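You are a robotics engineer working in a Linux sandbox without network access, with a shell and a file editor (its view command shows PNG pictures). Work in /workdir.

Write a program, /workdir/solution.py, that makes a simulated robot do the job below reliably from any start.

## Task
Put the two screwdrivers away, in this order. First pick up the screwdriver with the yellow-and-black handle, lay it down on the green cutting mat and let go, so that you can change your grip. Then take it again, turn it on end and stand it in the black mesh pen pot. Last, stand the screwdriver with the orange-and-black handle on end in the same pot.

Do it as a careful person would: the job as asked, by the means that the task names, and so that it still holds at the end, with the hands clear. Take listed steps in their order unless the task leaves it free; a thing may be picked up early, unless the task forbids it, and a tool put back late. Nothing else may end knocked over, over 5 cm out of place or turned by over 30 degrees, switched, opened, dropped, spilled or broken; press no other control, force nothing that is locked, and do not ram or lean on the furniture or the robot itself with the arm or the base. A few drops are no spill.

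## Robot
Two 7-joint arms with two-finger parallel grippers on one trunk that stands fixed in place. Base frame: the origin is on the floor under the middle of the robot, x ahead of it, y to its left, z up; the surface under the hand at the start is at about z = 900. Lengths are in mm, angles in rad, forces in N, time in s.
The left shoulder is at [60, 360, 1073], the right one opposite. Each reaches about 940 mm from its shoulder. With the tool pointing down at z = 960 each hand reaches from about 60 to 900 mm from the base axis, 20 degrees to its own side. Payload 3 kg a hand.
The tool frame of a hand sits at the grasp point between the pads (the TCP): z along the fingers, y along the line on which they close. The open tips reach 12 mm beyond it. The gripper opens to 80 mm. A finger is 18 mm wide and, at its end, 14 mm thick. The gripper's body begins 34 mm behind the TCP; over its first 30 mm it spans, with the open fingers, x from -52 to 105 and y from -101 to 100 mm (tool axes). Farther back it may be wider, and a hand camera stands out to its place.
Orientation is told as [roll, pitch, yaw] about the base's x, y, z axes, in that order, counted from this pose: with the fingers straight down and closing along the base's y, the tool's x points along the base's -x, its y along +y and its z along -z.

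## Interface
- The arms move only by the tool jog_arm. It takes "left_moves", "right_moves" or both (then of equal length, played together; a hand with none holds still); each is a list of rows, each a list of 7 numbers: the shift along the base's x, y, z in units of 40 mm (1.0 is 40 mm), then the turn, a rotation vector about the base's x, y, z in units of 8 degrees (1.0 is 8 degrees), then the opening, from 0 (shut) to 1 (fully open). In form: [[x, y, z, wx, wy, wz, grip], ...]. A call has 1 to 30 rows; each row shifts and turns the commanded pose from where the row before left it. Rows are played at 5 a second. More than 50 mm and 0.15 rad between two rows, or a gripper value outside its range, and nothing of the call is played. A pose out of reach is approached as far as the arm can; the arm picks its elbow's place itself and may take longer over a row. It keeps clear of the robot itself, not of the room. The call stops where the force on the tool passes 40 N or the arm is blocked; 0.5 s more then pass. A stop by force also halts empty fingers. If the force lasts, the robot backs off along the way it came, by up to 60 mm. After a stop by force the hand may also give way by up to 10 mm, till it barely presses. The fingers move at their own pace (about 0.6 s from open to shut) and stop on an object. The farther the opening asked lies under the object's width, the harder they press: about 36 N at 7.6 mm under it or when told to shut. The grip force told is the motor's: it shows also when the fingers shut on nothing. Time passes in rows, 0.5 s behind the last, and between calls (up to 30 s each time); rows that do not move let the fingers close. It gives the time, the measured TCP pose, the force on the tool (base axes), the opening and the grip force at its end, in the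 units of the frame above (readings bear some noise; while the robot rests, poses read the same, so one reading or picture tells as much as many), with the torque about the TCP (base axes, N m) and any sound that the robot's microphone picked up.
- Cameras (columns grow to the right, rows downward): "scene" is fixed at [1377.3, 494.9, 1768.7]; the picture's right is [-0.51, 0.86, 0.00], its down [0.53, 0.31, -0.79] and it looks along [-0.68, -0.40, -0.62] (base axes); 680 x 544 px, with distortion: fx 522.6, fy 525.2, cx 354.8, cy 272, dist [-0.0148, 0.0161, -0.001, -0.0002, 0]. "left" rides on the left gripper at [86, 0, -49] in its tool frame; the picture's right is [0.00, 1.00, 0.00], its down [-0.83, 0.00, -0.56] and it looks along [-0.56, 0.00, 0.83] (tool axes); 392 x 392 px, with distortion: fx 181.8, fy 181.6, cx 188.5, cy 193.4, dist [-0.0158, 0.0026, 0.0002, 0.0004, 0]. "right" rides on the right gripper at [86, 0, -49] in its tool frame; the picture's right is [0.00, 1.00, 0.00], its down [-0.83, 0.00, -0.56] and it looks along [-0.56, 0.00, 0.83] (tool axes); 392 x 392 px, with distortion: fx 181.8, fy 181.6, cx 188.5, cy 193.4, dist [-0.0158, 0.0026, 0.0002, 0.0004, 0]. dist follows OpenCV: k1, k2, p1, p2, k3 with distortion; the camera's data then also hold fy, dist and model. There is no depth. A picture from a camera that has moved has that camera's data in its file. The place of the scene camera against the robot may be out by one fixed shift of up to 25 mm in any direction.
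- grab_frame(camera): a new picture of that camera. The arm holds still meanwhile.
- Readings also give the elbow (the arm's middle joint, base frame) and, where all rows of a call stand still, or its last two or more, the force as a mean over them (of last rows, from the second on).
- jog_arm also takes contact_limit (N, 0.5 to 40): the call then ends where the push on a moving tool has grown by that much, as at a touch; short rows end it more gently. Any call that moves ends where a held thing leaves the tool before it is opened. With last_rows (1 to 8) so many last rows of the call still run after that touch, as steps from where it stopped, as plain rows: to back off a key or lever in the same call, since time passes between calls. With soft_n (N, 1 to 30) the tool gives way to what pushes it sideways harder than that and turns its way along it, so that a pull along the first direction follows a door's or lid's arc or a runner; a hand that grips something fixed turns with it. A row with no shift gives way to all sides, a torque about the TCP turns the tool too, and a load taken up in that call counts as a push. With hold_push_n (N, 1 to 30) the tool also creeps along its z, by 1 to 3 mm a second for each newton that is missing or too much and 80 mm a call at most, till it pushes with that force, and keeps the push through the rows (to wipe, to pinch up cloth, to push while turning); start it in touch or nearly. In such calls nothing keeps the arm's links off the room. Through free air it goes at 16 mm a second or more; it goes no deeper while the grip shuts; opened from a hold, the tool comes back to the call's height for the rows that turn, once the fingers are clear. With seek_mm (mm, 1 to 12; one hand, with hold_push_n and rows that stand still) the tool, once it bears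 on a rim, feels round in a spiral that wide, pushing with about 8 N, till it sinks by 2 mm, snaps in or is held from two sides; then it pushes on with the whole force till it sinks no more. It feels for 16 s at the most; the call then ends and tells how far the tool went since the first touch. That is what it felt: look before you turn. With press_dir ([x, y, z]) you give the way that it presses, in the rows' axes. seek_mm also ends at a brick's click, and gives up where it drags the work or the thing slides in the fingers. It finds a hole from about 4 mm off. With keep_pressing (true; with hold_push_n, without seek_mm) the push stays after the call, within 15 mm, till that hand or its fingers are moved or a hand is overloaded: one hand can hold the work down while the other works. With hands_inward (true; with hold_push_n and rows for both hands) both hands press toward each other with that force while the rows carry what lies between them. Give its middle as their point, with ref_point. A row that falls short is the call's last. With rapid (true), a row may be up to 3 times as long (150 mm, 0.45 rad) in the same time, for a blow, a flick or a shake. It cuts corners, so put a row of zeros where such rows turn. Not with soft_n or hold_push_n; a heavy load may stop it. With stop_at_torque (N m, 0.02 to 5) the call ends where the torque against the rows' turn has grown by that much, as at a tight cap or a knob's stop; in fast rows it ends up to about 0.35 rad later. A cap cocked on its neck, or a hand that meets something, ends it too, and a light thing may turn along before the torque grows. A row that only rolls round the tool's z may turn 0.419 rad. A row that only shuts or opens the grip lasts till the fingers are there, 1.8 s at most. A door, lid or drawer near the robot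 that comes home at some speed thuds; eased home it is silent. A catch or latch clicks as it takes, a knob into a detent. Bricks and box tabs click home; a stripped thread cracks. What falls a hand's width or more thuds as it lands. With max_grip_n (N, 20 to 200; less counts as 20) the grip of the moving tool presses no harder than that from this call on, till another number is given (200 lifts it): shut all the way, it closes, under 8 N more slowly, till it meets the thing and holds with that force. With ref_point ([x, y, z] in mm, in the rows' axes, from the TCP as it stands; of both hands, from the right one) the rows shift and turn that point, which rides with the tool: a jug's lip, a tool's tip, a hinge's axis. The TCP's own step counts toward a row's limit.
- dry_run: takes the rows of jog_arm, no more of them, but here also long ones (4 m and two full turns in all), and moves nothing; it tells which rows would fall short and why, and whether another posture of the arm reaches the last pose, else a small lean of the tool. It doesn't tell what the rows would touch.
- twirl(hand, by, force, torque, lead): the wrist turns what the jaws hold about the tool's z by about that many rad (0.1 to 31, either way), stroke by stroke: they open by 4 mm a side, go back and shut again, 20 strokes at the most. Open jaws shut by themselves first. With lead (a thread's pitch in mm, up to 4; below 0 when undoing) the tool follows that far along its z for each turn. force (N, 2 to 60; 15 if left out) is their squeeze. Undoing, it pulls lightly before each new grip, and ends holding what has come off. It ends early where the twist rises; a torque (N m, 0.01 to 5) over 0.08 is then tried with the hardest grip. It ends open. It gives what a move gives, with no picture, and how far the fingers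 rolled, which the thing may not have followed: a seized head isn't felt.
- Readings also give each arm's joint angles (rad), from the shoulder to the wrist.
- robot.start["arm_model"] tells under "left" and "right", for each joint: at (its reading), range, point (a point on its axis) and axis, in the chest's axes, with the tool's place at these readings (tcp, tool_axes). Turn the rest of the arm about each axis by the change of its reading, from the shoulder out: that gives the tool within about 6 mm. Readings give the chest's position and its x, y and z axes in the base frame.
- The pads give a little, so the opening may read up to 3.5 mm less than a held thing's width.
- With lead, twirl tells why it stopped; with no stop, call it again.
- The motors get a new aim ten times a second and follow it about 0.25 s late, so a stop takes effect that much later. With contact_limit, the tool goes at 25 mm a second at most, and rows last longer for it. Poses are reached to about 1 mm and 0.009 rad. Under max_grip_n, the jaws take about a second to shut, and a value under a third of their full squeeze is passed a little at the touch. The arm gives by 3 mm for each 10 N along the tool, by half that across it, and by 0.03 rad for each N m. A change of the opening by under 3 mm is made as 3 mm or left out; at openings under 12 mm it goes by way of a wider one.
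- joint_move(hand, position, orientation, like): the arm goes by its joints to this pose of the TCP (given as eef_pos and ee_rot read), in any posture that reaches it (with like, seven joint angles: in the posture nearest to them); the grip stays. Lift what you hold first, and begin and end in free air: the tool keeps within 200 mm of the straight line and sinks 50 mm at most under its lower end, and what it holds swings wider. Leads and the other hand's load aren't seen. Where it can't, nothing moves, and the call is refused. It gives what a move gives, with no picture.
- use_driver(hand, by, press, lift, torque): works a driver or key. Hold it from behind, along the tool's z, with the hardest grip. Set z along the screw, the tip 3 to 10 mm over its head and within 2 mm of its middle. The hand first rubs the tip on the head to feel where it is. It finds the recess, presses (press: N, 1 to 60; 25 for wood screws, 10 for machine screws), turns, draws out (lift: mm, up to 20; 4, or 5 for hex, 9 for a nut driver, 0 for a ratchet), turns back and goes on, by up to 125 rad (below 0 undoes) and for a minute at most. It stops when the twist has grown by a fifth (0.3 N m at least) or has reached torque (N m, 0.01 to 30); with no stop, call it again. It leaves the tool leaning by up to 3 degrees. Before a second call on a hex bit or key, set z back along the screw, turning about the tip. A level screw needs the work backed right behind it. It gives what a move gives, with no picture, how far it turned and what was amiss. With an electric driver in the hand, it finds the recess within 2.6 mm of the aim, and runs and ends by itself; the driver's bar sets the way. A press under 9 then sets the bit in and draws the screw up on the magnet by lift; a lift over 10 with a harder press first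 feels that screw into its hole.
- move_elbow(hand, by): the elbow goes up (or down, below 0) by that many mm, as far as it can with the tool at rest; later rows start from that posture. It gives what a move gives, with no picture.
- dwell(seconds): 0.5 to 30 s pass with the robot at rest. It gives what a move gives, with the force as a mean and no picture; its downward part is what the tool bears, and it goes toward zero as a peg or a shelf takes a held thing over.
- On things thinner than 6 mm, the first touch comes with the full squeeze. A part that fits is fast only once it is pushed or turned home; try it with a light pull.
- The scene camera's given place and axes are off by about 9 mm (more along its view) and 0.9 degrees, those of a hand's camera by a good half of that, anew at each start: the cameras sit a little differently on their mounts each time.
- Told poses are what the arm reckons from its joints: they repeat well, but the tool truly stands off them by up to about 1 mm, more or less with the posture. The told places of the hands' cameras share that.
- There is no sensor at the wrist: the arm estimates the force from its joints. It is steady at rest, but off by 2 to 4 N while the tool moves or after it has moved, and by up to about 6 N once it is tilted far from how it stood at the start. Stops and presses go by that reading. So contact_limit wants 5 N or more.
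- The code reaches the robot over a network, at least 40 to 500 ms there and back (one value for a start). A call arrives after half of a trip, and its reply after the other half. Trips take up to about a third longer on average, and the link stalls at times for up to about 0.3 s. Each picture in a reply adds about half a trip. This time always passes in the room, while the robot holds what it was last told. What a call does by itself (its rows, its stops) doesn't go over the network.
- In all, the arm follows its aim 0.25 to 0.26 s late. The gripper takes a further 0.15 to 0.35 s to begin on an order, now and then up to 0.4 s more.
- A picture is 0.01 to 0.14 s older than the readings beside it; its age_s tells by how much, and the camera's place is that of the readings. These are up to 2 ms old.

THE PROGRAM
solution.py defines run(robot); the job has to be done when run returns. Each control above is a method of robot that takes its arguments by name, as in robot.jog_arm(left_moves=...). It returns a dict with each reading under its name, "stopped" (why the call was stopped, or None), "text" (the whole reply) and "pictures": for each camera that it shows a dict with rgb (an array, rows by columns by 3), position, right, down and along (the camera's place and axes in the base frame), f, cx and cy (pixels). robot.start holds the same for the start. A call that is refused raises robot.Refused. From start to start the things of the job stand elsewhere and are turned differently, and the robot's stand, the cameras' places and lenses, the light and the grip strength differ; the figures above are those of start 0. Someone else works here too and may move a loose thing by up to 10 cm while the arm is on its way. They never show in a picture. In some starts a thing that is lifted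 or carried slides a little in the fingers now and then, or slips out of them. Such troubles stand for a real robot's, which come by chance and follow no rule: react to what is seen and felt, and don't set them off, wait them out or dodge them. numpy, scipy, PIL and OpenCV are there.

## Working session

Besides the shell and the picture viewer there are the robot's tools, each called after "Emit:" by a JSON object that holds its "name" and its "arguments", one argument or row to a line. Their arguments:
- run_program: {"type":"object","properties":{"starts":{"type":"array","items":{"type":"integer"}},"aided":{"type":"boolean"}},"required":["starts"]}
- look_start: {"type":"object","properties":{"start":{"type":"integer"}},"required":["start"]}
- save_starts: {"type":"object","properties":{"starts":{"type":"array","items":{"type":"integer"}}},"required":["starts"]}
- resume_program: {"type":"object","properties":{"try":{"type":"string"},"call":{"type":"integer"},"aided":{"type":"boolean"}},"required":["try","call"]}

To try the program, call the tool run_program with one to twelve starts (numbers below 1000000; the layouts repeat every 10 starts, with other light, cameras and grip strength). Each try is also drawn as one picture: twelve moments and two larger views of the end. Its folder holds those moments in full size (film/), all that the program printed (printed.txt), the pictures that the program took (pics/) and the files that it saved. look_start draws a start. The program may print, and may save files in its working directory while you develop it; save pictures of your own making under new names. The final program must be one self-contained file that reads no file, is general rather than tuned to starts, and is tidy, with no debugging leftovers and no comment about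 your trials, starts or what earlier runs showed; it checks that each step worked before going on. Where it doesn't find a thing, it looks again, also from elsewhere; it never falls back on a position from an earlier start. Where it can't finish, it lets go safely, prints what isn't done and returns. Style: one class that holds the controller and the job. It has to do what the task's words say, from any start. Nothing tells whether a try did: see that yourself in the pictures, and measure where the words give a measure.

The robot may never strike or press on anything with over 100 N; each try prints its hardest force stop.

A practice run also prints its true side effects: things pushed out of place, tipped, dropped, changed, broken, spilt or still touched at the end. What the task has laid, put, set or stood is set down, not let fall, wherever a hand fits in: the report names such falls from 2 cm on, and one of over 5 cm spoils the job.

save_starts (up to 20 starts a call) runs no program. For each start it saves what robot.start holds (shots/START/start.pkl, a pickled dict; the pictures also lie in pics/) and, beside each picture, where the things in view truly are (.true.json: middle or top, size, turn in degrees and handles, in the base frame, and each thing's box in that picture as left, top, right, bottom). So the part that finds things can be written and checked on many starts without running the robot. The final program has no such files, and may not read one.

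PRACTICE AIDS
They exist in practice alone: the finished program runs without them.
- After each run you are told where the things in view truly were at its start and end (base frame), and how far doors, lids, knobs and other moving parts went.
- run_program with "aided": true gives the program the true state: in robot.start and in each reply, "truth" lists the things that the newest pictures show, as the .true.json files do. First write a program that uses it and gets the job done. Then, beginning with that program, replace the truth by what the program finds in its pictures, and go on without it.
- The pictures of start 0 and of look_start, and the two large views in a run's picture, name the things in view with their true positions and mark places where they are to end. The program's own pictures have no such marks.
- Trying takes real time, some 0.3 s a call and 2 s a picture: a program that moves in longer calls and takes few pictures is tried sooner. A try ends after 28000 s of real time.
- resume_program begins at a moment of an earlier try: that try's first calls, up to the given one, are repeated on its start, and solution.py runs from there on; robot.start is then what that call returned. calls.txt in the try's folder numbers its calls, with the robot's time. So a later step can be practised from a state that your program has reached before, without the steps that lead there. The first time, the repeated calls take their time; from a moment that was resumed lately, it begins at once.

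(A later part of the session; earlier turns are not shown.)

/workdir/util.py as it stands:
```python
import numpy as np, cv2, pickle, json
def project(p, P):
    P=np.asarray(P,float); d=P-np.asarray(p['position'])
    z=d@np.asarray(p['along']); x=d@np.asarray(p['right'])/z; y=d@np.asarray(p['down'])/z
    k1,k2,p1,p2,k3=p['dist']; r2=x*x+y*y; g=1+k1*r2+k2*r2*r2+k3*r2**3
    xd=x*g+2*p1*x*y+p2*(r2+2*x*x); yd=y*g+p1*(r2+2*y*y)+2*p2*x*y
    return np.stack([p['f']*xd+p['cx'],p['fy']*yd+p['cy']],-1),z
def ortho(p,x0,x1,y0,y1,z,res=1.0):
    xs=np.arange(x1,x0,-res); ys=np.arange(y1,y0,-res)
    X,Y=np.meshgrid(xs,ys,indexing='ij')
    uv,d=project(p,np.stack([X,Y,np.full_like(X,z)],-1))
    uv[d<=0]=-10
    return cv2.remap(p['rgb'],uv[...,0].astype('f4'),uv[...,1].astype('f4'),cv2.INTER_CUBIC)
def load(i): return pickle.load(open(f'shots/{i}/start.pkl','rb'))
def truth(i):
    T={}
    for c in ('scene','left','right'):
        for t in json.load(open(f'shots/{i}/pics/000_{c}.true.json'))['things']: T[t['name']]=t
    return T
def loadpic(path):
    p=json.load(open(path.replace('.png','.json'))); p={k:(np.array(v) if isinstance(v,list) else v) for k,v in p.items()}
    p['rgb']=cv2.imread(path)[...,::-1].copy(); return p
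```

View /workdir/view/o.png

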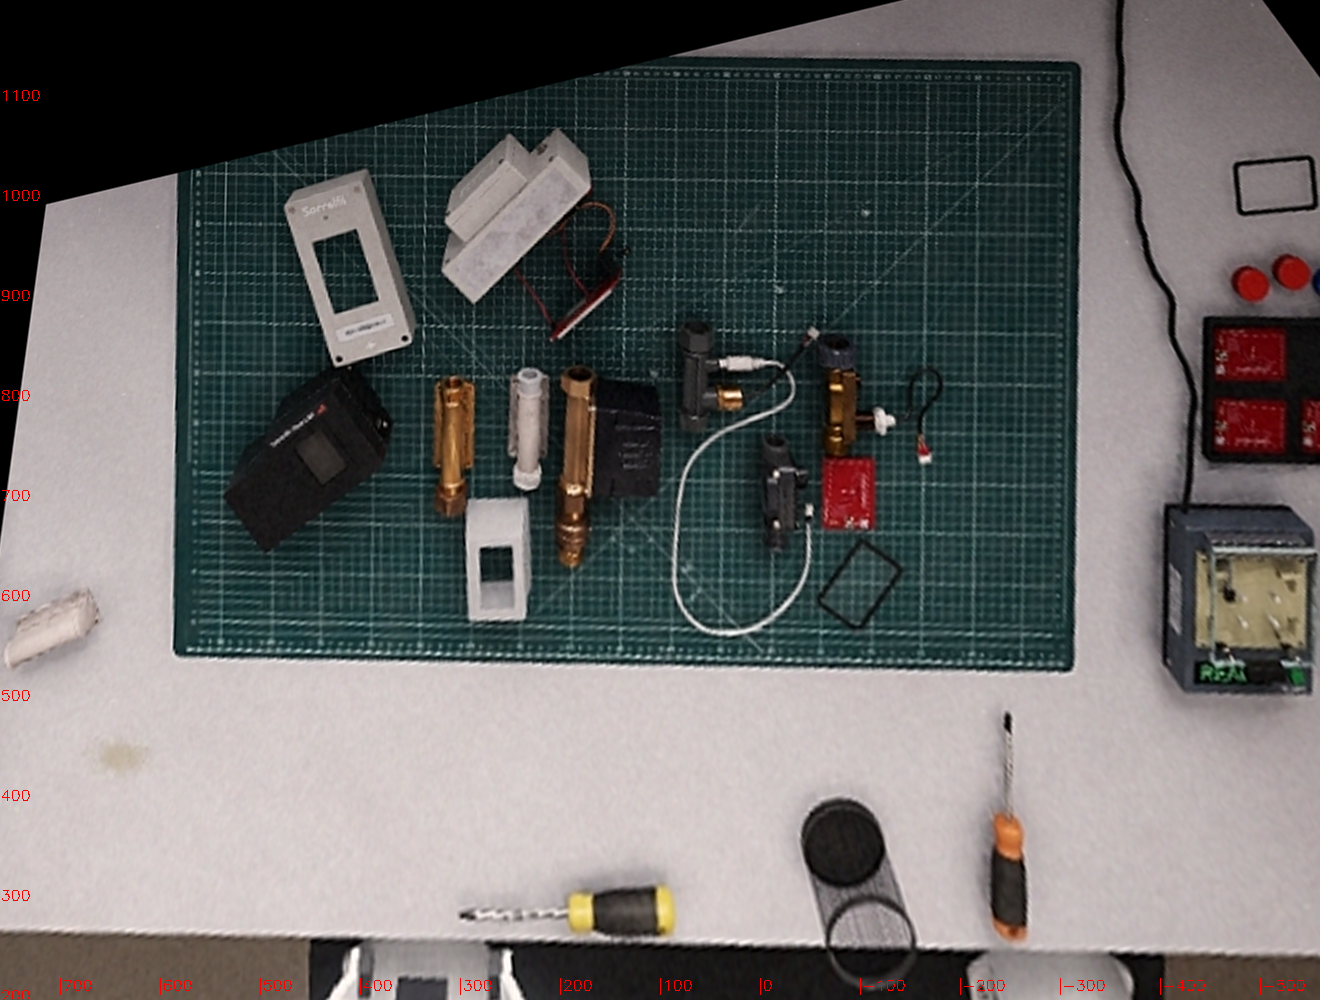

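```bash
cd /workdir && cat > base.py <<'EOF'
import numpy as np, cv2, pickle
from scipy.spatial.transform import Rotation as Rot
DOWN=np.diag([-1.,1.,-1.]); UP=np.array([0,0,1.])
def unit(v): v=np.asarray(v,float); return v/np.linalg.norm(v)
def flat(a): return np.array([np.cos(a),np.sin(a),0.])
def frame(x,z):
    z=unit(z); y=unit(np.cross(z,x)); return np.column_stack([np.cross(y,z),y,z])
class Base:
    def __init__(s,robot):
        s.robot=robot; s.st=dict(robot.start); s.grip={h:min(1,robot.start[h+'_width']/80) for h in('left','right')}; s.n=0; s.log=[]
    def upd(s,r):
        s.st.update(r); return r
    def pose(s,h):
        return np.array(s.st[h+'_eef_pos'],float), Rot.from_euler('xyz',s.st[h+'_ee_rot']).as_matrix()@DOWN
    def rows(s,h,p,R,step=35.,turn=0.12):
        p0,R0=s.pose(h); R=R0 if R is None else R
        d=np.asarray(p,float)-p0; w=Rot.from_matrix(R@R0.T).as_rotvec()
        n=int(max(1,np.ceil(np.linalg.norm(d)/step),np.ceil(np.linalg.norm(w)/turn)))
        return [[*map(float,d/n/40),*map(float,w/n/np.radians(8)),s.grip[h]]]*n
    def move(s,h,p,R=None,step=35.,turn=0.12,**kw):
        rows=s.rows(h,p,R,step,turn)
        for i in range(0,len(rows),30):
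            r=s.upd(s.robot.jog_arm(**{h+'_moves':rows[i:i+30]},**kw))
            if r['stopped']: print('  STOP',r['stopped']); break
        p1,R1=s.pose(h)
        print(h,'t',r['time_s'],'at',p1,'err',np.round(p1-p,1),'' if R is None else np.round(Rot.from_matrix(R1@R.T).magnitude(),3),'F',r[h+'_ft_force'],r[h+'_ft_torque'],'w',r[h+'_width'],'q',r[h+'_joint angles'],list(r['pictures']))
        return r
    def setgrip(s,h,g,n=1,**kw):
        s.grip[h]=g; r=s.upd(s.robot.jog_arm(**{h+'_moves':[[0,0,0,0,0,0,g]]*n},**kw))
        print(h,'grip',g,r[h+'_width'],r[h+'_grasp_force'],r[h+'_ft_force'],r['stopped']); return r
    def look(s,c,tag=''):
        r=s.upd(s.robot.grab_frame(camera=c)); s.n+=1
        pickle.dump(r,open(f'v{s.n:02d}_{c}_{tag}.pkl','wb')); return r
    def things(s,r): return {t['name']:t for t in (r['truth']['things'] if isinstance(r['truth'],dict) and 'things' in r['truth'] else r['truth'])}
    def campose(s,eye,target,xdir):
        """tool pose so that the camera at eye looks at target; picture's up along xdir"""
        a=unit(np.asarray(target,float)-eye); C=frame(xdir,a)
        T=frame([0.83,0,0.56],[-0.56,0,0.83]); R=C@T.T
        return np.asarray(eye,float)-R@np.array([86,0,-49.]),R
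EOF
cat > exp1.py <<'EOF'
def run(robot):
    b=Base(robot)
    print(type(robot.start['truth']), str(robot.start['truth'])[:300])
    T=b.things(robot.start)
    y=T['flat screwdriver']; o=T['cross screwdriver']; pot=np.array(T['pen pot']['centre'])
    for h,t in (('left',y),('right',o)):
        c=np.array(t['centre'])
        p,R=b.campose(c+[0,0,170.],c,[-1,0,0]); r=b.move(h,p,R); 
        if h=='left': print(r['text'])
        r=b.look(h,'top')
        if h=='left': print(r['text'])
    p,R=b.campose(np.array([pot[0],pot[1],1200.]),pot,[-1,0,0]); b.move('right',b.pose('right')[0]+[0,0,100]); b.move('right',p,R); b.look('right','pot')
    p,R=b.campose(np.array([pot[0]-30,pot[1]-170,1150.]),pot,[0,-1,0]); 
    print(robot.dry_run(right_moves=b.rows('right',p,R)))
    b.move('right',p,R); b.look('right','pot2')
    d=flat(np.radians(y['yaw'])); al=np.radians(0)
    g=np.array(y['handles'][0])+d*10
    R=frame(d,-UP*np.cos(al)+d*np.sin(al))
    b.move('left',g+[0,0,100],R); b.look('left','pre')
    b.move('left',g,R,step=20); b.look('left','down')
    b.setgrip('left',0); b.look('left','shut')
    b.move('left',g+[0,0,150],R,step=20); b.look('left','up')
    print(robot.dwell(seconds=1)['text'])
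EOF
cat base.py exp1.py > solution.py
```

```text
(no output)
```

Emit:
{"name": "run_program", "arguments": {
  "starts": [0],
  "aided": true
}}

```text
start 0: the program ran to its end; ended at 30 s after 19 calls; force stops 0; side effects: flat screwdriver is still touched; picture: runs/002_start0/film.png
truly, at the start (base frame, mm): flat screwdriver middle [475.0, 257.0, 915.0], turned -100.0 degrees; cutting mat middle [848.0, 198.0, 901.0], turned -90.0 degrees; pen pot middle [391.0, -111.0, 949.0], turned 29.0 degrees; cross screwdriver middle [431.0, -395.0, 915.0], turned -82.0 degrees; printed meter cover middle [665.0, 323.0, 928.0], turned 2.0 degrees; brass check valve middle [705.0, 250.0, 925.0], turned 96.0 degrees; programmer lid middle [649.0, -400.0, 959.0], turned to -0.0 degrees (shut 0.0, open 105.0); flash button middle [577.0, -443.0, 943.0], slid to -0.0 (shut 0.0, open 2.0); white probe lead middle [694.0, 86.0, 905.0]; brass union nut middle [725.0, 368.0, 926.0], turned to -0.0 degrees (shut 0.0, open 360.0); flow meter middle [788.0, 216.0, 932.0], turned 62.0 degrees; board programmer middle [635.0, -400.0, 927.0], turned -90.0 degrees; grey printed turbine body middle [731.0, 42.0, 921.0], turned 97.0 degrees
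truly, at the end (base frame, mm): flat screwdriver middle [492.0, 355.0, 1065.0], turned -100.0 degrees; cutting mat middle [848.0, 198.0, 901.0], turned -90.0 degrees; pen pot middle [391.0, -111.0, 949.0], turned 29.0 degrees; cross screwdriver middle [431.0, -395.0, 915.0], turned -82.0 degrees; printed meter cover middle [665.0, 323.0, 928.0], turned 2.0 degrees; brass check valve middle [705.0, 250.0, 925.0], turned 96.0 degrees; brass union nut middle [725.0, 368.0, 926.0], turned to -0.0 degrees (shut 0.0, open 360.0); flanged brass meter body middle [777.0, 368.0, 921.0], turned 45.0 degrees; white printed meter body middle [793.0, 294.0, 921.0], turned 44.0 degrees; white probe lead middle [694.0, 86.0, 905.0]; flow meter middle [788.0, 216.0, 932.0], turned 62.0 degrees; display lens middle [628.0, -38.0, 904.0], turned 145.0 degrees; logger rocker switch middle [800.0, 434.0, 930.0], turned to -11.0 degrees (shut -11.0, open 11.0); pressure logger middle [771.0, 514.0, 937.0], turned -80.0 degrees; programmer lid middle [649.0, -400.0, 959.0], turned to -0.0 degrees (shut 0.0, open 105.0); board programmer middle [635.0, -400.0, 927.0], turned -90.0 degrees
truly, parts that move: programmer lid turns from 0 (shut) to 105 (open) degrees: -0 at the start, -0 to -0 on the way, -0 at the end; flash button slides from 0 (shut) to 2 (open) mm: -0 at the start, -0 to -0 on the way, -0 at the end; brass union nut turns from 0 (shut) to 360 (open) degrees: -0 at the start, -0 to -0 on the way, -0 at the end; logger rocker switch turns from -11 (shut) to 11 (open) degrees: -11 at the start, -11 to -11 on the way, -11 at the end; hand pump plunger slides from 0 (shut) to 35 (open) mm: -0 at the start, -0 to -0 on the way, -0 at the end; red vent tap turns from 0 (shut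) to 90 (open) degrees: 90 at the start, 90 to 90 on the way, 90 at the end
 'foot_top_z': [903.0, 939.0]}, {'name': 'display lens', 'centre': [628.0, -38.0, 904.0], 'size': [80.0, 54.0, 2.0], 'yaw': 145.0, 'tilt': 0, 'foot_top_z': [903.0, 905.0]}, {'name': 'flanged brass meter body', 'centre': [777.0, 368.0, 921.0], 'size': [36.0, 39.0, 119.0], 'yaw': 45.0, 'tilt': 90, 'foot_top_z': [903.0, 939.0]}, {'name': 'grey printed turbine body', 'centre': [731.0, 42.0, 921.0], 'size': [36.0, 44.0, 100.0], 'yaw': 97.0, 'tilt': 90, 'foot_top_z': [903.0, 939.0]}, {'name': 'logger rocker switch', 'centre': [800.0, 434.0, 930.0], 'handles': [[801.0, 432.0, 931.0]], 'moves': 'turns', 'axis': [0.79, 0.61, 0.0], 'pivot': [799.0, 435.0, 930.0], 'now': -11.0, 'shut_open': [-11.0, 11.0]}, {'name': 'brass pressure sensor', 'centre': [820.0, 102.0, 915.0], 'size': [21.0, 22.0, 31.0], 'yaw': -2.0, 'tilt': 96, 'foot_top_z': [902.0, 928.0]}, {'name': 'grey sensor manifold', 'centre': [839.0, 127.0, 918.0], 'size': [92.0, 30.0, 37.0], 'yaw': -2.0, 'tilt': 96, 'foot_top_z': [901.0, 934.0]}], 'pictures': {}}
right t 15.7 at [ 367.  -191.1 1109.7] err [ 0.1 -0.7 -0.8] 0.008 F [0.6, -0.2, -0.7] [0.12, 0.07, -0.18] w 80.0 q [0.483, -0.773, 0.007, 2.707, 0.038, 1.028, -1.114] []
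left t 19.8 at [ 482.8  306.5 1014.2] err [-0.5  0.3 -0.8] 0.009 F [-0.2, -0.3, 1.4] [0.15, -0.11, 0.08] w 80.0 q [0.031, -0.29, 0.094, 2.541, 0.033, 0.894, 1.491] []
left t 22.2 at [483.6 306.4 916.2] err [0.3 0.2 1.2] 0.007 F [-1.2, 0.6, 2.1] [0.14, -0.29, 0.19] w 80.0 q [0.023, -0.086, 0.103, 2.632, 0.026, 0.593, 1.504] []
left grip 0 5.0 35.9 [-2.1, 1.2, 2.4] None
left t 27.7 at [ 483.1  306.1 1065.8] err [-0.2 -0.1  0.8] 0.004 F [-2.6, 0.6, -1.7] [-0.07, -0.32, 0.09] w 5.0 q [0.023, -0.361, 0.098, 2.466, 0.042, 1.035, 1.492] []
time_s: 30.1
left_eef_pos: [483.0, 306.1, 1065.4]
left_ee_rot: [0.0, 0.002, 1.4]
left_ft_force: [-2.8, 0.5, -1.3]
left_mean force: [-2.83, 0.54, -1.31]
left_ft_torque: [-0.06, -0.33, 0.11]
left_width: 5.0
left_grasp_force: 36.0
left_joint angles: [0.023, -0.361, 0.098, 2.466, 0.042, 1.035, 1.492]
left_elbow: [25.2, 352.9, 1397.9]
right_eef_pos: [367.7, -191.3, 1109.3]
right_ee_rot: [-0.147, -0.106, 1.592]
right_ft_force: [0.2, -0.6, -0.5]
right_mean force: [0.17, -0.65, -0.5]
right_ft_torque: [0.03, 0.1, -0.19]
right_width: 80.0
right_grasp_force: 0.1
right_joint angles: [0.482, -0.771, 0.007, 2.707, 0.038, 1.028, -1.114]
right_elbow: [-83.0, -434.1, 1357.0]
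chest position: [-0.1, -0.0, 1073.0]
chest axes: [[1.0, 0.0, 0.0], [0.0, 1.0, 0.0], [0.0, 0.0, 1.0]]
```

```bash
cd /workdir && ls runs/002_start0 runs/002_start0/pics && cat runs/002_start0/calls.txt | cut -c1-150 && cut -c1-400 runs/002_start0/printed.txt | head -50 && python3 -c "
import pickle,glob,cv2,numpy as np
ims=[]
for f in sorted(glob.glob('runs/002_start0/**/v*.pkl',recursive=True)):
    r=pickle.load(open(f,'rb'))
    t=[x for x in r['truth'] if x['name']=='flat screwdriver'] if isinstance(r['truth'],list) else r['truth'].keys()
    print(f,r['time_s'],t)
    for c,p in r['pictures'].items(): ims.append(p['rgb'][...,::-1])
cv2.imwrite('view/m.png',np.vstack([np.hstack(ims[:4]),np.hstack(ims[4:8])]))
"
```

```text
runs/002_start0:
calls.txt
film
film.png
pics
printed.txt
solution.py
v01_left_top.pkl
v02_right_top.pkl
v03_right_pot.pkl
v04_right_pot2.pkl
v05_left_pre.pkl
v06_left_down.pkl
v07_left_shut.pkl
v08_left_up.pkl

runs/002_start0/pics:
000_left.json
000_left.png
000_right.json
000_right.png
000_scene.json
000_scene.png
002_left.json
002_left.png
005_right.json
005_right.png
008_right.json
008_right.png
012_right.json
012_right.png
015_left.json
015_left.png
017_left.json
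017_left.png
019_left.json
019_left.png
022_left.json
022_left.png
1 2.5 s jog_arm
2 2.9 s grab_frame
3 6.1 s jog_arm
4 6.5 s grab_frame
5 8.2 s jog_arm
6 10.9 s jog_arm
7 11.2 s grab_frame
8 11.8 s dry_run
9 15.7 s jog_arm
10 16.0 s grab_frame
11 19.8 s jog_arm
12 20.1 s grab_frame
13 22.2 s jog_arm
14 22.6 s grab_frame
15 24.6 s jog_arm
16 25.0 s grab_frame
17 27.7 s jog_arm
18 28.0 s grab_frame
19 30.1 s dwell
<class 'list'> [{'name': 'flat screwdriver', 'centre': [475.0, 257.0, 915.0], 'size': [214.0, 34.0, 31.0], 'yaw': -100.0, 'tilt': 0, 'foot_top_z': [900.0, 931.0], 'handles': [[485.0, 316.0, 915.0]]}, {'name': 'cutting mat', 'centre': [848.0, 198.0, 901.0], 'size': [900.0, 608.0, 3.0], 'yaw': -90.0, 'tilt': 0, 'foo
left t 2.5 at [518.7 257.4 996.9] err [-0.2  0.4  0.6] 0.004 F [-0.2, -1.9, 0.9] [0.28, -0.03, 0.04] w 80.0 q [0.12, 0.211, 0.058, 1.957, 0.091, 1.56, 0.159] []
time_s: 2.5
left_eef_pos: [518.7, 257.4, 996.9]
left_ee_rot: [0.002, 0.595, 0.005]
left_ft_force: [-0.2, -1.9, 0.9]
left_ft_torque: [0.28, -0.03, 0.04]
left_width: 80.0
left_grasp_force: 0.0
left_joint angles: [0.12, 0.211, 0.058, 1.957, 0.091, 1.56, 0.159]
left_elbow: [205.0, 338.1, 1365.1]
right_eef_pos: [515.7, -221.6, 1303.9]
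right_ee_rot: [0.0, -0.002, 0.001]
right_ft_force: [-0.2, 0.0, 0.1]
right_ft_torque: [0.18, 0.04, -0.2]
right_width: 80.0
right_grasp_force: 0.0
right_joint angles: [0.136, -0.222, 0.136, 1.714, 0.03, 1.646, 0.269]
right_elbow: [69.1, -348.0, 1399.1]
left joints allow a turn about the tool's z of: [3.84, -1.92]
chest position: [-0.3, -0.1, 1073.0]
chest axes: [[1.0, 0.0, 0.0002], [0.0, 1.0, 0.0001], [-0.0002, -0.0001, 1.0]]
taken
right t 6.1 at [ 475.3 -395.   996.4] err [0.4 0.  0.1] 0.004 F [0.3, -1.1, 1.3] [0.02, -0.09, -0.14] w 80.0 q [-0.01, 0.07, -0.058, 2.149, -0.033, 1.52, -0.054] []
right t 8.2 at [ 475.4 -395.2 1096.2] err [ 0.1 -0.2 -0.2]  F [-0.2, -2.4, -0.9] [0.11, 0.1, -0.41] w 80.0 q [-0.009, -0.028, -0.056, 2.002, -0.038, 1.761, -0.058] []
right t 10.9 at [ 434.9 -109.8 1111.3] err [0.  1.2 0. ] 0.004 F [0.2, -3.2, 1.6] [0.36, -0.12, -0.4] w 80.0 q [0.248, 0.017, 0.218, 1.92, 0.253, 1.745, 0.443] []
{'stopped': None, 'text': 'every row is in reach', 'every row is in reach': '', 'truth': [{'name': 'flat screwdriver', 'centre': [494.0, 355.0, 915.0], 'size': [214.0, 34.0, 31.0], 'yaw': -99.0, 'tilt': 0, 'foot_top_z': [900.0, 931.0], 'handles': [[503.0, 415.0, 915.0]]}, {'name': 'cutting mat', 'centre': [848.0, 198.0, 901.0], 'size': [900.0, 608.0, 3.0], 'yaw': -90.0, 'tilt': 0, 'foot_top_z': [9
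right t 15.7 at [ 367.  -191.1 1109.7] err [ 0.1 -0.7 -0.8] 0.008 F [0.6, -0.2, -0.7] [0.12, 0.07, -0.18] w 80.0 q [0.483, -0.773, 0.007, 2.707, 0.038, 1.028, -1.114] []
left t 19.8 at [ 482.8  306.5 1014.2] err [-0.5  0.3 -0.8] 0.009 F [-0.2, -0.3, 1.4] [0.15, -0.11, 0.08] w 80.0 q [0.031, -0.29, 0.094, 2.541, 0.033, 0.894, 1.491] []
left t 22.2 at [483.6 306.4 916.2] err [0.3 0.2 1.2] 0.007 F [-1.2, 0.6, 2.1] [0.14, -0.29, 0.19] w 80.0 q [0.023, -0.086, 0.103, 2.632, 0.026, 0.593, 1.504] []
left grip 0 5.0 35.9 [-2.1, 1.2, 2.4] None
left t 27.7 at [ 483.1  306.1 1065.8] err [-0.2 -0.1  0.8] 0.004 F [-2.6, 0.6, -1.7] [-0.07, -0.32, 0.09] w 5.0 q [0.023, -0.361, 0.098, 2.466, 0.042, 1.035, 1.492] []
time_s: 30.1
left_eef_pos: [483.0, 306.1, 1065.4]
left_ee_rot: [0.0, 0.002, 1.4]
left_ft_force: [-2.8, 0.5, -1.3]
left_mean force: [-2.83, 0.54, -1.31]
left_ft_torque: [-0.06, -0.33, 0.11]
left_width: 5.0
left_grasp_force: 36.0
left_joint angles: [0.023, -0.361, 0.098, 2.466, 0.042, 1.035, 1.492]
left_elbow: [25.2, 352.9, 1397.9]
right_eef_pos: [367.7, -191.3, 1109.3]
right_ee_rot: [-0.147, -0.106, 1.592]
right_ft_force: [0.2, -0.6, -0.5]
right_mean force: [0.17, -0.65, -0.5]
right_ft_torque: [0.03, 0.1, -0.19]
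right_width: 80.0
right_grasp_force: 0.1
right_joint angles: [0.482, -0.771, 0.007, 2.707, 0.038, 1.028, -1.114]Traceback (most recent call last):
  File "<string>", line 7, in <module>
    print(f,r['time_s'],t)
            ~^^^^^^^^^^
KeyError: 'time_s'
```

View /workdir/view/m.png

```text
The path /workdir/view/m.png does not exist. Please provide a valid path.
```

```bash
cd /workdir && python3 -c "
import pickle,glob,cv2,numpy as np
ims=[]
for f in sorted(glob.glob('runs/002_start0/**/v*.pkl',recursive=True)):
    r=pickle.load(open(f,'rb'))
    t=[(x['centre'],x['yaw']) for x in r['truth'] if x['name']=='flat screwdriver']
    print(f,list(r),t)
    for c,p in r['pictures'].items(): ims.append(p['rgb'][...,::-1])
cv2.imwrite('view/m.png',np.vstack([np.hstack(ims[:4]),np.hstack(ims[4:8])]))
"
```

```text
runs/002_start0/v01_left_top.pkl ['stopped', 'text', 'taken', 'truth', 'pictures'] [([488.0, 323.0, 915.0], -99.0)]
runs/002_start0/v02_right_top.pkl ['stopped', 'text', 'taken', 'truth', 'pictures'] [([494.0, 355.0, 915.0], -99.0)]
runs/002_start0/v03_right_pot.pkl ['stopped', 'text', 'taken', 'truth', 'pictures'] [([494.0, 355.0, 915.0], -99.0)]
runs/002_start0/v04_right_pot2.pkl ['stopped', 'text', 'taken', 'truth', 'pictures'] [([494.0, 355.0, 915.0], -99.0)]
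runs/002_start0/v05_left_pre.pkl ['stopped', 'text', 'taken', 'truth', 'pictures'] [([494.0, 355.0, 915.0], -99.0)]
runs/002_start0/v06_left_down.pkl ['stopped', 'text', 'taken', 'truth', 'pictures'] [([494.0, 355.0, 915.0], -99.0)]
runs/002_start0/v07_left_shut.pkl ['stopped', 'text', 'taken', 'truth', 'pictures'] [([492.0, 355.0, 915.0], -100.0)]
runs/002_start0/v08_left_up.pkl ['stopped', 'text', 'taken', 'truth', 'pictures'] [([492.0, 355.0, 1065.0], -100.0)]
```

View /workdir/view/m.png

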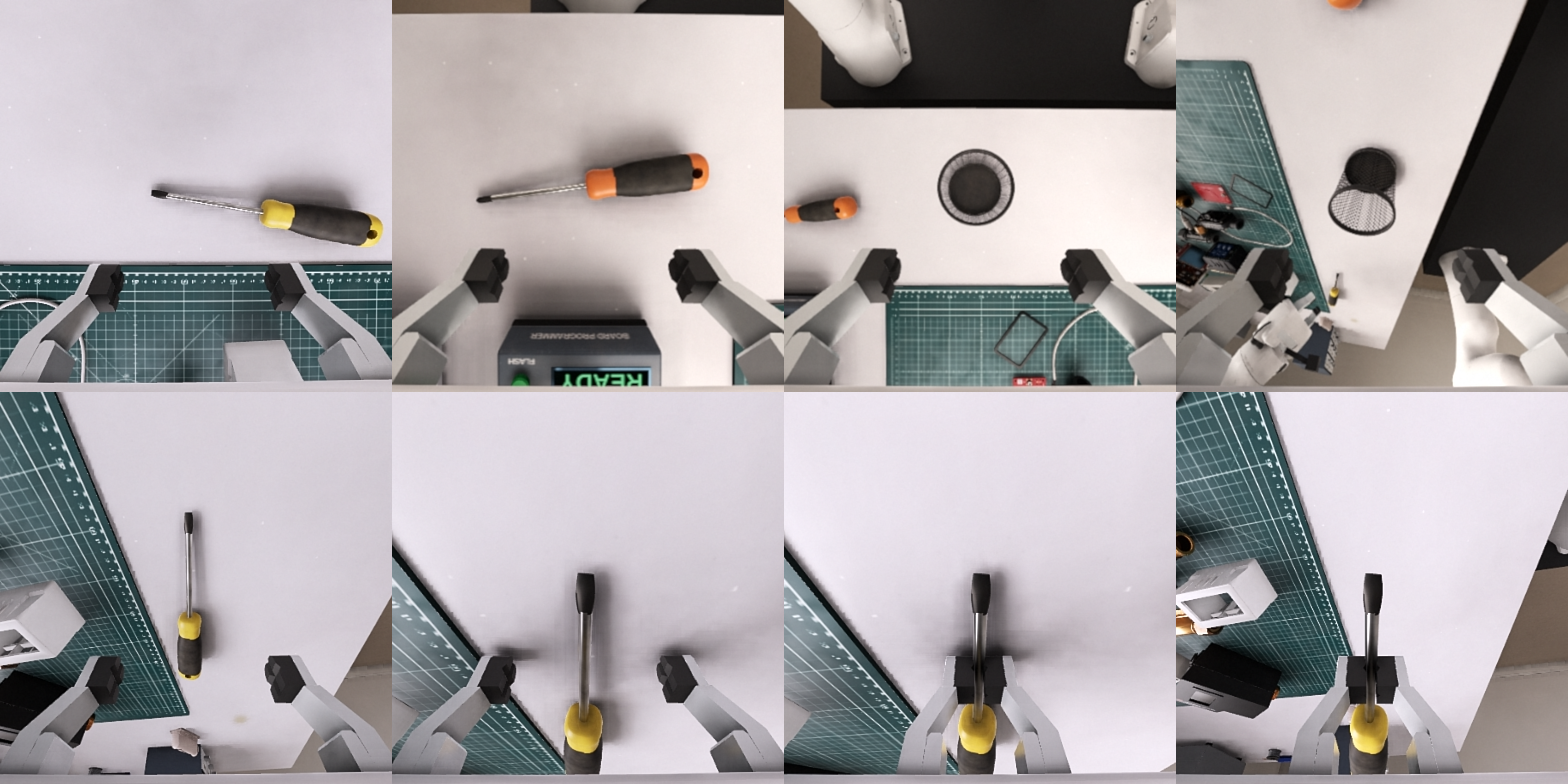

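```bash
cd /workdir && python3 -c "
from util import *
import glob
def strip(p,c,yaw,z,res=0.2):
    d=np.array([np.cos(yaw),np.sin(yaw),0]); n=np.array([d[1],-d[0],0])
    S,Tt=np.meshgrid(np.arange(-130,130,res),np.arange(-30,30,res))
    P=np.array([c[0],c[1],z])+S[...,None]*d+Tt[...,None]*n
    uv,_=project(p,P); im=cv2.remap(p['rgb'],uv[...,0].astype('f4'),uv[...,1].astype('f4'),cv2.INTER_CUBIC)[...,::-1].copy()
    for s in range(-120,121,10):
        x=int((s+130)/res); cv2.line(im,(x,0),(x,12),(0,0,255)); cv2.putText(im,str(s),(x-12,26),0,.4,(0,0,255))
    for t in range(-20,21,5): y=int((t+30)/res); cv2.line(im,(0,y),(15,y),(0,0,255))
    return im
out=[]
for f,n in (('v01_left_top','flat screwdriver'),('v05_left_pre','flat screwdriver'),('v02_right_top','cross screwdriver')):
    r=pickle.load(open(f'runs/002_start0/{f}.pkl','rb')); t=[x for x in r['truth'] if x['name']==n][0]
    p=list(r['pictures'].values())[0]; out.append(strip(p,t['centre'],np.radians(t['yaw']),915.5))
row=[]
for f in ('v03_right_pot','v04_right_pot2'):
    r=pickle.load(open(f'runs/002_start0/{f}.pkl','rb')); p=r['pictures']['right']
    im=cv2.resize(p['rgb'][125:255,130:260,::-1],None,fx=5,fy=5,interpolation=cv2.INTER_CUBIC)
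    a=np.linspace(0,6.283,36)
    for z in (900,998):
        uv,_=project(p,np.stack([391+40*np.cos(a),-111+40*np.sin(a),z+0*a],-1))
        for u,v in uv: cv2.circle(im,(int((u-130+.5)*5),int((v-125+.5)*5)),2,(0,0,255),-1)
    row.append(im)
cv2.imwrite('view/m.png',np.vstack(out+[np.hstack(row)]))
"
```

```text
(no output)
```

View /workdir/view/m.png

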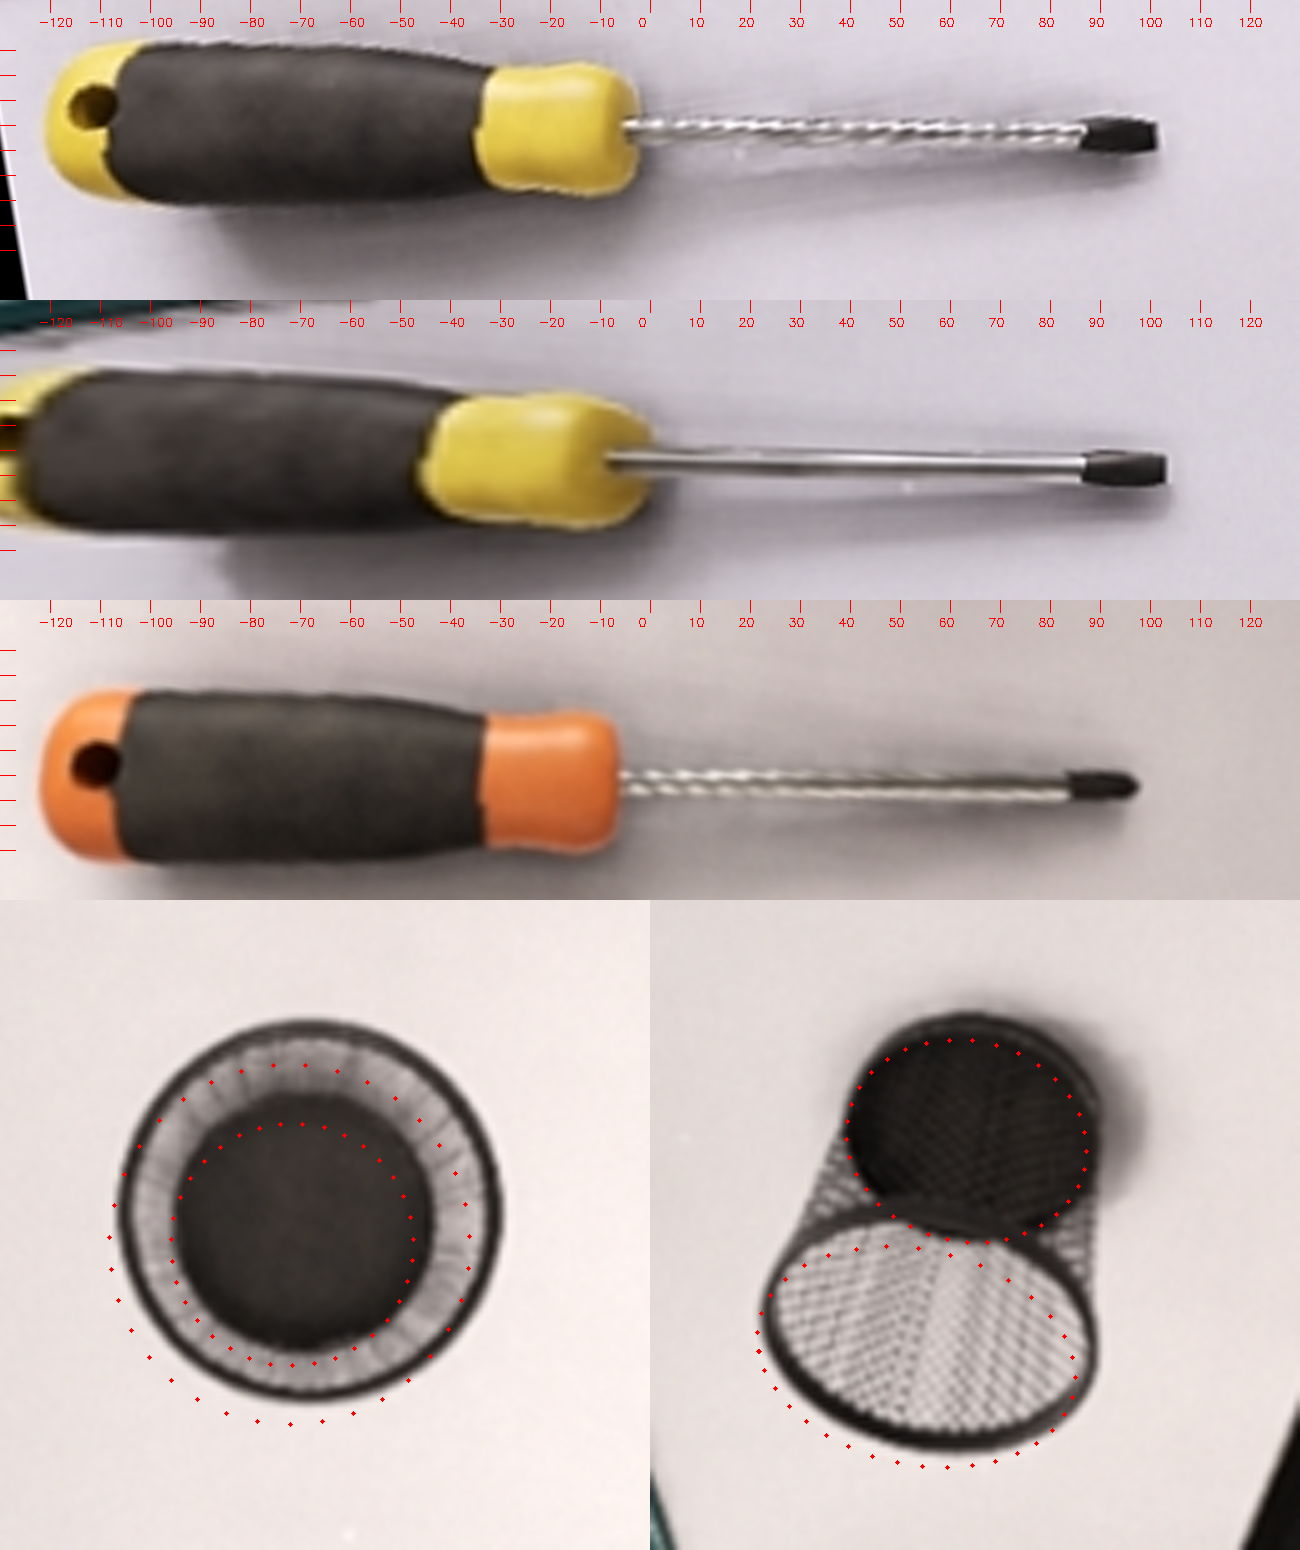

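```bash
cd /workdir && cat > exp2.py <<'EOF'
def show(b,names=('flat screwdriver','cross screwdriver','pen pot')):
    r=b.upd(b.robot.grab_frame(camera='scene')); T=b.things(r)
    for n in names:
        t=T.get(n)
        if t: print('   ',n,t['centre'],'yaw',t['yaw'],'tilt',t['tilt'],t['foot_top_z'],t.get('handles'))
    return T
def grip_frame(d,al,down=-UP):
    return frame(d,down*np.cos(al)+d*np.sin(al))
def pick(b,h,name,al,back):
    for k in range(3):
        T=show(b,(name,)); t=T[name]; d=flat(np.radians(t['yaw'])); L=t['size'][0]
        tip=np.array(t['centre'])+d*L/2; g=tip-d*(L-back); R=grip_frame(d,al)
        if np.linalg.norm(b.pose(h)[0]-g-[0,0,90])<3: break
        b.move(h,g+[0,0,90],R); b.robot.dwell(seconds=1.5)
    b.move(h,g,R,step=20); b.setgrip(h,0); b.look(h,'shut'); show(b,(name,))
    p,R=b.pose(h); tipT=R.T@(tip-p); dT=R.T@d
    b.move(h,g+[0,0,180],R,step=25); b.look(h,'up'); show(b,(name,))
    return tipT,dT
def stand(b,h,obs,name,tipT,dT,az,th,tipoff):
    pot=np.array(show(b,())['pen pot']['centre']); pot[2]=900
    u=flat(az); d=-UP*np.cos(th)-u*np.sin(th)
    R=frame(u,d)@frame([0,0,1],dT).T
    tip=pot+u*tipoff+[0,0,4]
    at=lambda t:t-R@tipT
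    b.move(h,at(pot+[0,0,125])-u*50,R)
    pot=np.array(show(b)['pen pot']['centre']); pot[2]=900; tip=pot+u*tipoff+[0,0,4]
    b.move(h,at(tip-d*115-u*15),R); b.look(h,'above')
    eye=pot+np.array([60,-200 if obs=='right' else 200,290]); p,Ro=b.campose(eye,pot+[0,0,110],[0,-1 if obs=='right' else 1,0]); b.move(obs,p,Ro); b.look(obs,'obs')
    b.move(h,at(tip+[0,0,12]-u*3),R,step=15); show(b); b.look(h,'in')
    r=b.move(h,at(tip-[0,0,8]),R,step=2,contact_limit=5); show(b); b.look(obs,'obs_in')
    print('tip',b.pose(h)[0]+b.pose(h)[1]@tipT-pot)
    b.setgrip(h,0.65); show(b); b.look(h,'open'); b.robot.dwell(seconds=2); show(b)
    b.move(h,b.pose(h)[0]-R[:,2]*90,R,step=15); show(b); b.look(obs,'obs_out')
    b.robot.dwell(seconds=20); show(b)
def run(robot):
    b=Base(robot)
    home={h:b.pose(h) for h in('left','right')}
    tipT,dT=pick(b,'left','flat screwdriver',np.radians(15),55)
    stand(b,'left','right','flat screwdriver',tipT,dT,np.radians(-35),np.radians(15),2)
    b.move('left',*home['left']); b.move('right',*home['right'])
    tipT,dT=pick(b,'right','cross screwdriver',np.radians(15),55)
    stand(b,'right','left','cross screwdriver',tipT,dT,np.radians(75),np.radians(22),-14)
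EOF
cat base.py exp2.py > solution.py
```

```text
(no output)
```

Emit:
{"name": "run_program", "arguments": {
  "starts": [0],
  "aided": true
}}

```text
start 0: the program ran to its end; ended at 135 s after 70 calls; force stops 1, the hardest at 43 N; side effects: none; picture: runs/003_start0/film.png
truly, at the start (base frame, mm): flat screwdriver middle [475.0, 257.0, 915.0], turned -100.0 degrees; cutting mat middle [848.0, 198.0, 901.0], turned -90.0 degrees; pen pot middle [391.0, -111.0, 949.0], turned 29.0 degrees; cross screwdriver middle [431.0, -395.0, 915.0], turned -82.0 degrees; printed meter cover middle [665.0, 323.0, 928.0], turned 2.0 degrees; brass check valve middle [705.0, 250.0, 925.0], turned 96.0 degrees; programmer lid middle [649.0, -400.0, 959.0], turned to -0.0 degrees (shut 0.0, open 105.0); flash button middle [577.0, -443.0, 943.0], slid to -0.0 (shut 0.0, open 2.0); white probe lead middle [694.0, 86.0, 905.0]; brass union nut middle [725.0, 368.0, 926.0], turned to -0.0 degrees (shut 0.0, open 360.0); flow meter middle [788.0, 216.0, 932.0], turned 62.0 degrees; board programmer middle [635.0, -400.0, 927.0], turned -90.0 degrees; grey printed turbine body middle [731.0, 42.0, 921.0], turned 97.0 degrees
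truly, at the end (base frame, mm): flat screwdriver middle [552.0, -191.0, 918.0], turned 153.0 degrees; cutting mat middle [848.0, 198.0, 901.0], turned -90.0 degrees; pen pot middle [391.0, -111.0, 949.0], turned 29.0 degrees; cross screwdriver middle [400.0, -81.0, 1004.0], turned -107.0 degrees; display lens middle [628.0, -38.0, 904.0], turned 145.0 degrees; probe lead plug middle [699.0, 14.0, 905.0], turned 176.0 degrees; white probe lead middle [694.0, 86.0, 905.0]; circuit board middle [721.0, -25.0, 906.0], turned 0.0 degrees; grey printed turbine body middle [731.0, 42.0, 921.0], turned 97.0 degrees; programmer lid middle [649.0, -400.0, 959.0], turned to -0.0 degrees (shut 0.0, open 105.0); board programmer middle [635.0, -400.0, 927.0], turned -90.0 degrees; four-pin plug middle [767.0, -99.0, 905.0], turned 20.0 degrees; brass check valve middle [705.0, 250.0, 925.0], turned 96.0 degrees; white pressure sensor middle [803.0, -49.0, 922.0], turned 0.0 degrees; machined brass turbine body middle [826.0, -18.0, 921.0], turned 0.0 degrees
truly, parts that move: programmer lid turns from 0 (shut) to 105 (open) degrees: -0 at the start, -0 to -0 on the way, -0 at the end; flash button slides from 0 (shut) to 2 (open) mm: -0 at the start, -0 to -0 on the way, -0 at the end; brass union nut turns from 0 (shut) to 360 (open) degrees: -0 at the start, -0 to -0 on the way, -0 at the end; logger rocker switch turns from -11 (shut) to 11 (open) degrees: -11 at the start, -11 to -11 on the way, -11 at the end; hand pump plunger slides from 0 (shut) to 35 (open) mm: -0 at the start, -0 to -0 on the way, -0 at the end; red vent tap turns from 0 (shut) to 90 (open) degrees: 90 at the start, 90 to 90 on the way, 90 at the end
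 w 51.8 q [0.607, -0.035, 0.024, 1.878, 0.37, 1.438, -0.981] []
right t 99.3 at [ 401.2  -73.7 1053.6] err [ 0.  -0.4 -0.1] 0.004 F [2.6, 0.7, -1.7] [-0.05, 0.22, 0.34] w 32.5 q [1.143, -0.518, -0.461, 2.759, 1.346, 0.307, -1.873] []
    flat screwdriver [552.0, -191.0, 918.0] yaw 153.0 tilt 0 [903.0, 934.0] [[606.0, -218.0, 918.0]]
    cross screwdriver [397.0, -91.0, 1010.0] yaw -105.0 tilt 69 [909.0, 1111.0] [[402.0, -70.0, 1062.0]]
    pen pot [391.0, -111.0, 949.0] yaw 29.0 tilt 0 [900.0, 998.0] None
  STOP stopped in row 6 (right hand): the force on the tool changed by as much as was asked; the commanded pose now lies on the row's line, as far along as the tool got
right t 102.5 at [ 401.8  -71.9 1046.2] err [-0.2 -1.5 12.5] 0.003 F [2.1, -0.3, -1.0] [0.12, 0.09, 0.18] w 32.5 q [1.162, -0.496, -0.476, 2.752, 1.395, 0.305, -1.923] []
    flat screwdriver [552.0, -191.0, 918.0] yaw 153.0 tilt 0 [903.0, 934.0] [[606.0, -218.0, 918.0]]
    cross screwdriver [397.0, -89.0, 1003.0] yaw -105.0 tilt 68 [902.0, 1103.0] [[403.0, -69.0, 1055.0]]
    pen pot [391.0, -111.0, 949.0] yaw 29.0 tilt 0 [900.0, 998.0] None
tip [ -3.82205644 -14.84338385   8.46601836]
right grip 0.65 51.5 0.1 [2.1, -0.4, -1.1] None
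    flat screwdriver [552.0, -191.0, 918.0] yaw 153.0 tilt 0 [903.0, 934.0] [[606.0, -218.0, 918.0]]
    cross screwdriver [400.0, -81.0, 1004.0] yaw -107.0 tilt 44 [922.0, 1086.0] [[411.0, -41.0, 1042.0]]
    pen pot [391.0, -111.0, 949.0] yaw 29.0 tilt 0 [900.0, 998.0] None
    flat screwdriver [552.0, -191.0, 918.0] yaw 153.0 tilt 0 [903.0, 934.0] [[606.0, -218.0, 918.0]]
    cross screwdriver [400.0, -81.0, 1004.0] yaw -107.0 tilt 44 [922.0, 1086.0] [[411.0, -41.0, 1042.0]]
    pen pot [391.0, -111.0, 949.0] yaw 29.0 tilt 0 [900.0, 998.0] None
right t 111.9 at [ 382.9 -141.5 1099.7] err [-0.3  0.2 -0.4] 0.006 F [3.1, 1.3, -2.1] [-0.01, 0.28, 0.29] w 51.5 q [0.785, -0.808, -0.325, 2.901, 0.913, 0.515, -1.532] []
    flat screwdriver [552.0, -191.0, 918.0] yaw 153.0 tilt 0 [903.0, 934.0] [[606.0, -218.0, 918.0]]
    cross screwdriver [400.0, -81.0, 1004.0] yaw -107.0 tilt 44 [922.0, 1086.0] [[411.0, -41.0, 1042.0]]
    pen pot [391.0, -111.0, 949.0] yaw 29.0 tilt 0 [900.0, 998.0] None
    flat screwdriver [552.0, -191.0, 918.0] yaw 153.0 tilt 0 [903.0, 934.0] [[606.0, -218.0, 918.0]]
    cross screwdriver [400.0, -81.0, 1004.0] yaw -107.0 tilt 44 [922.0, 1086.0] [[411.0, -41.0, 1042.0]]
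    pen pot [391.0, -111.0, 949.0] yaw 29.0 tilt 0 [900.0, 998.0] None
```

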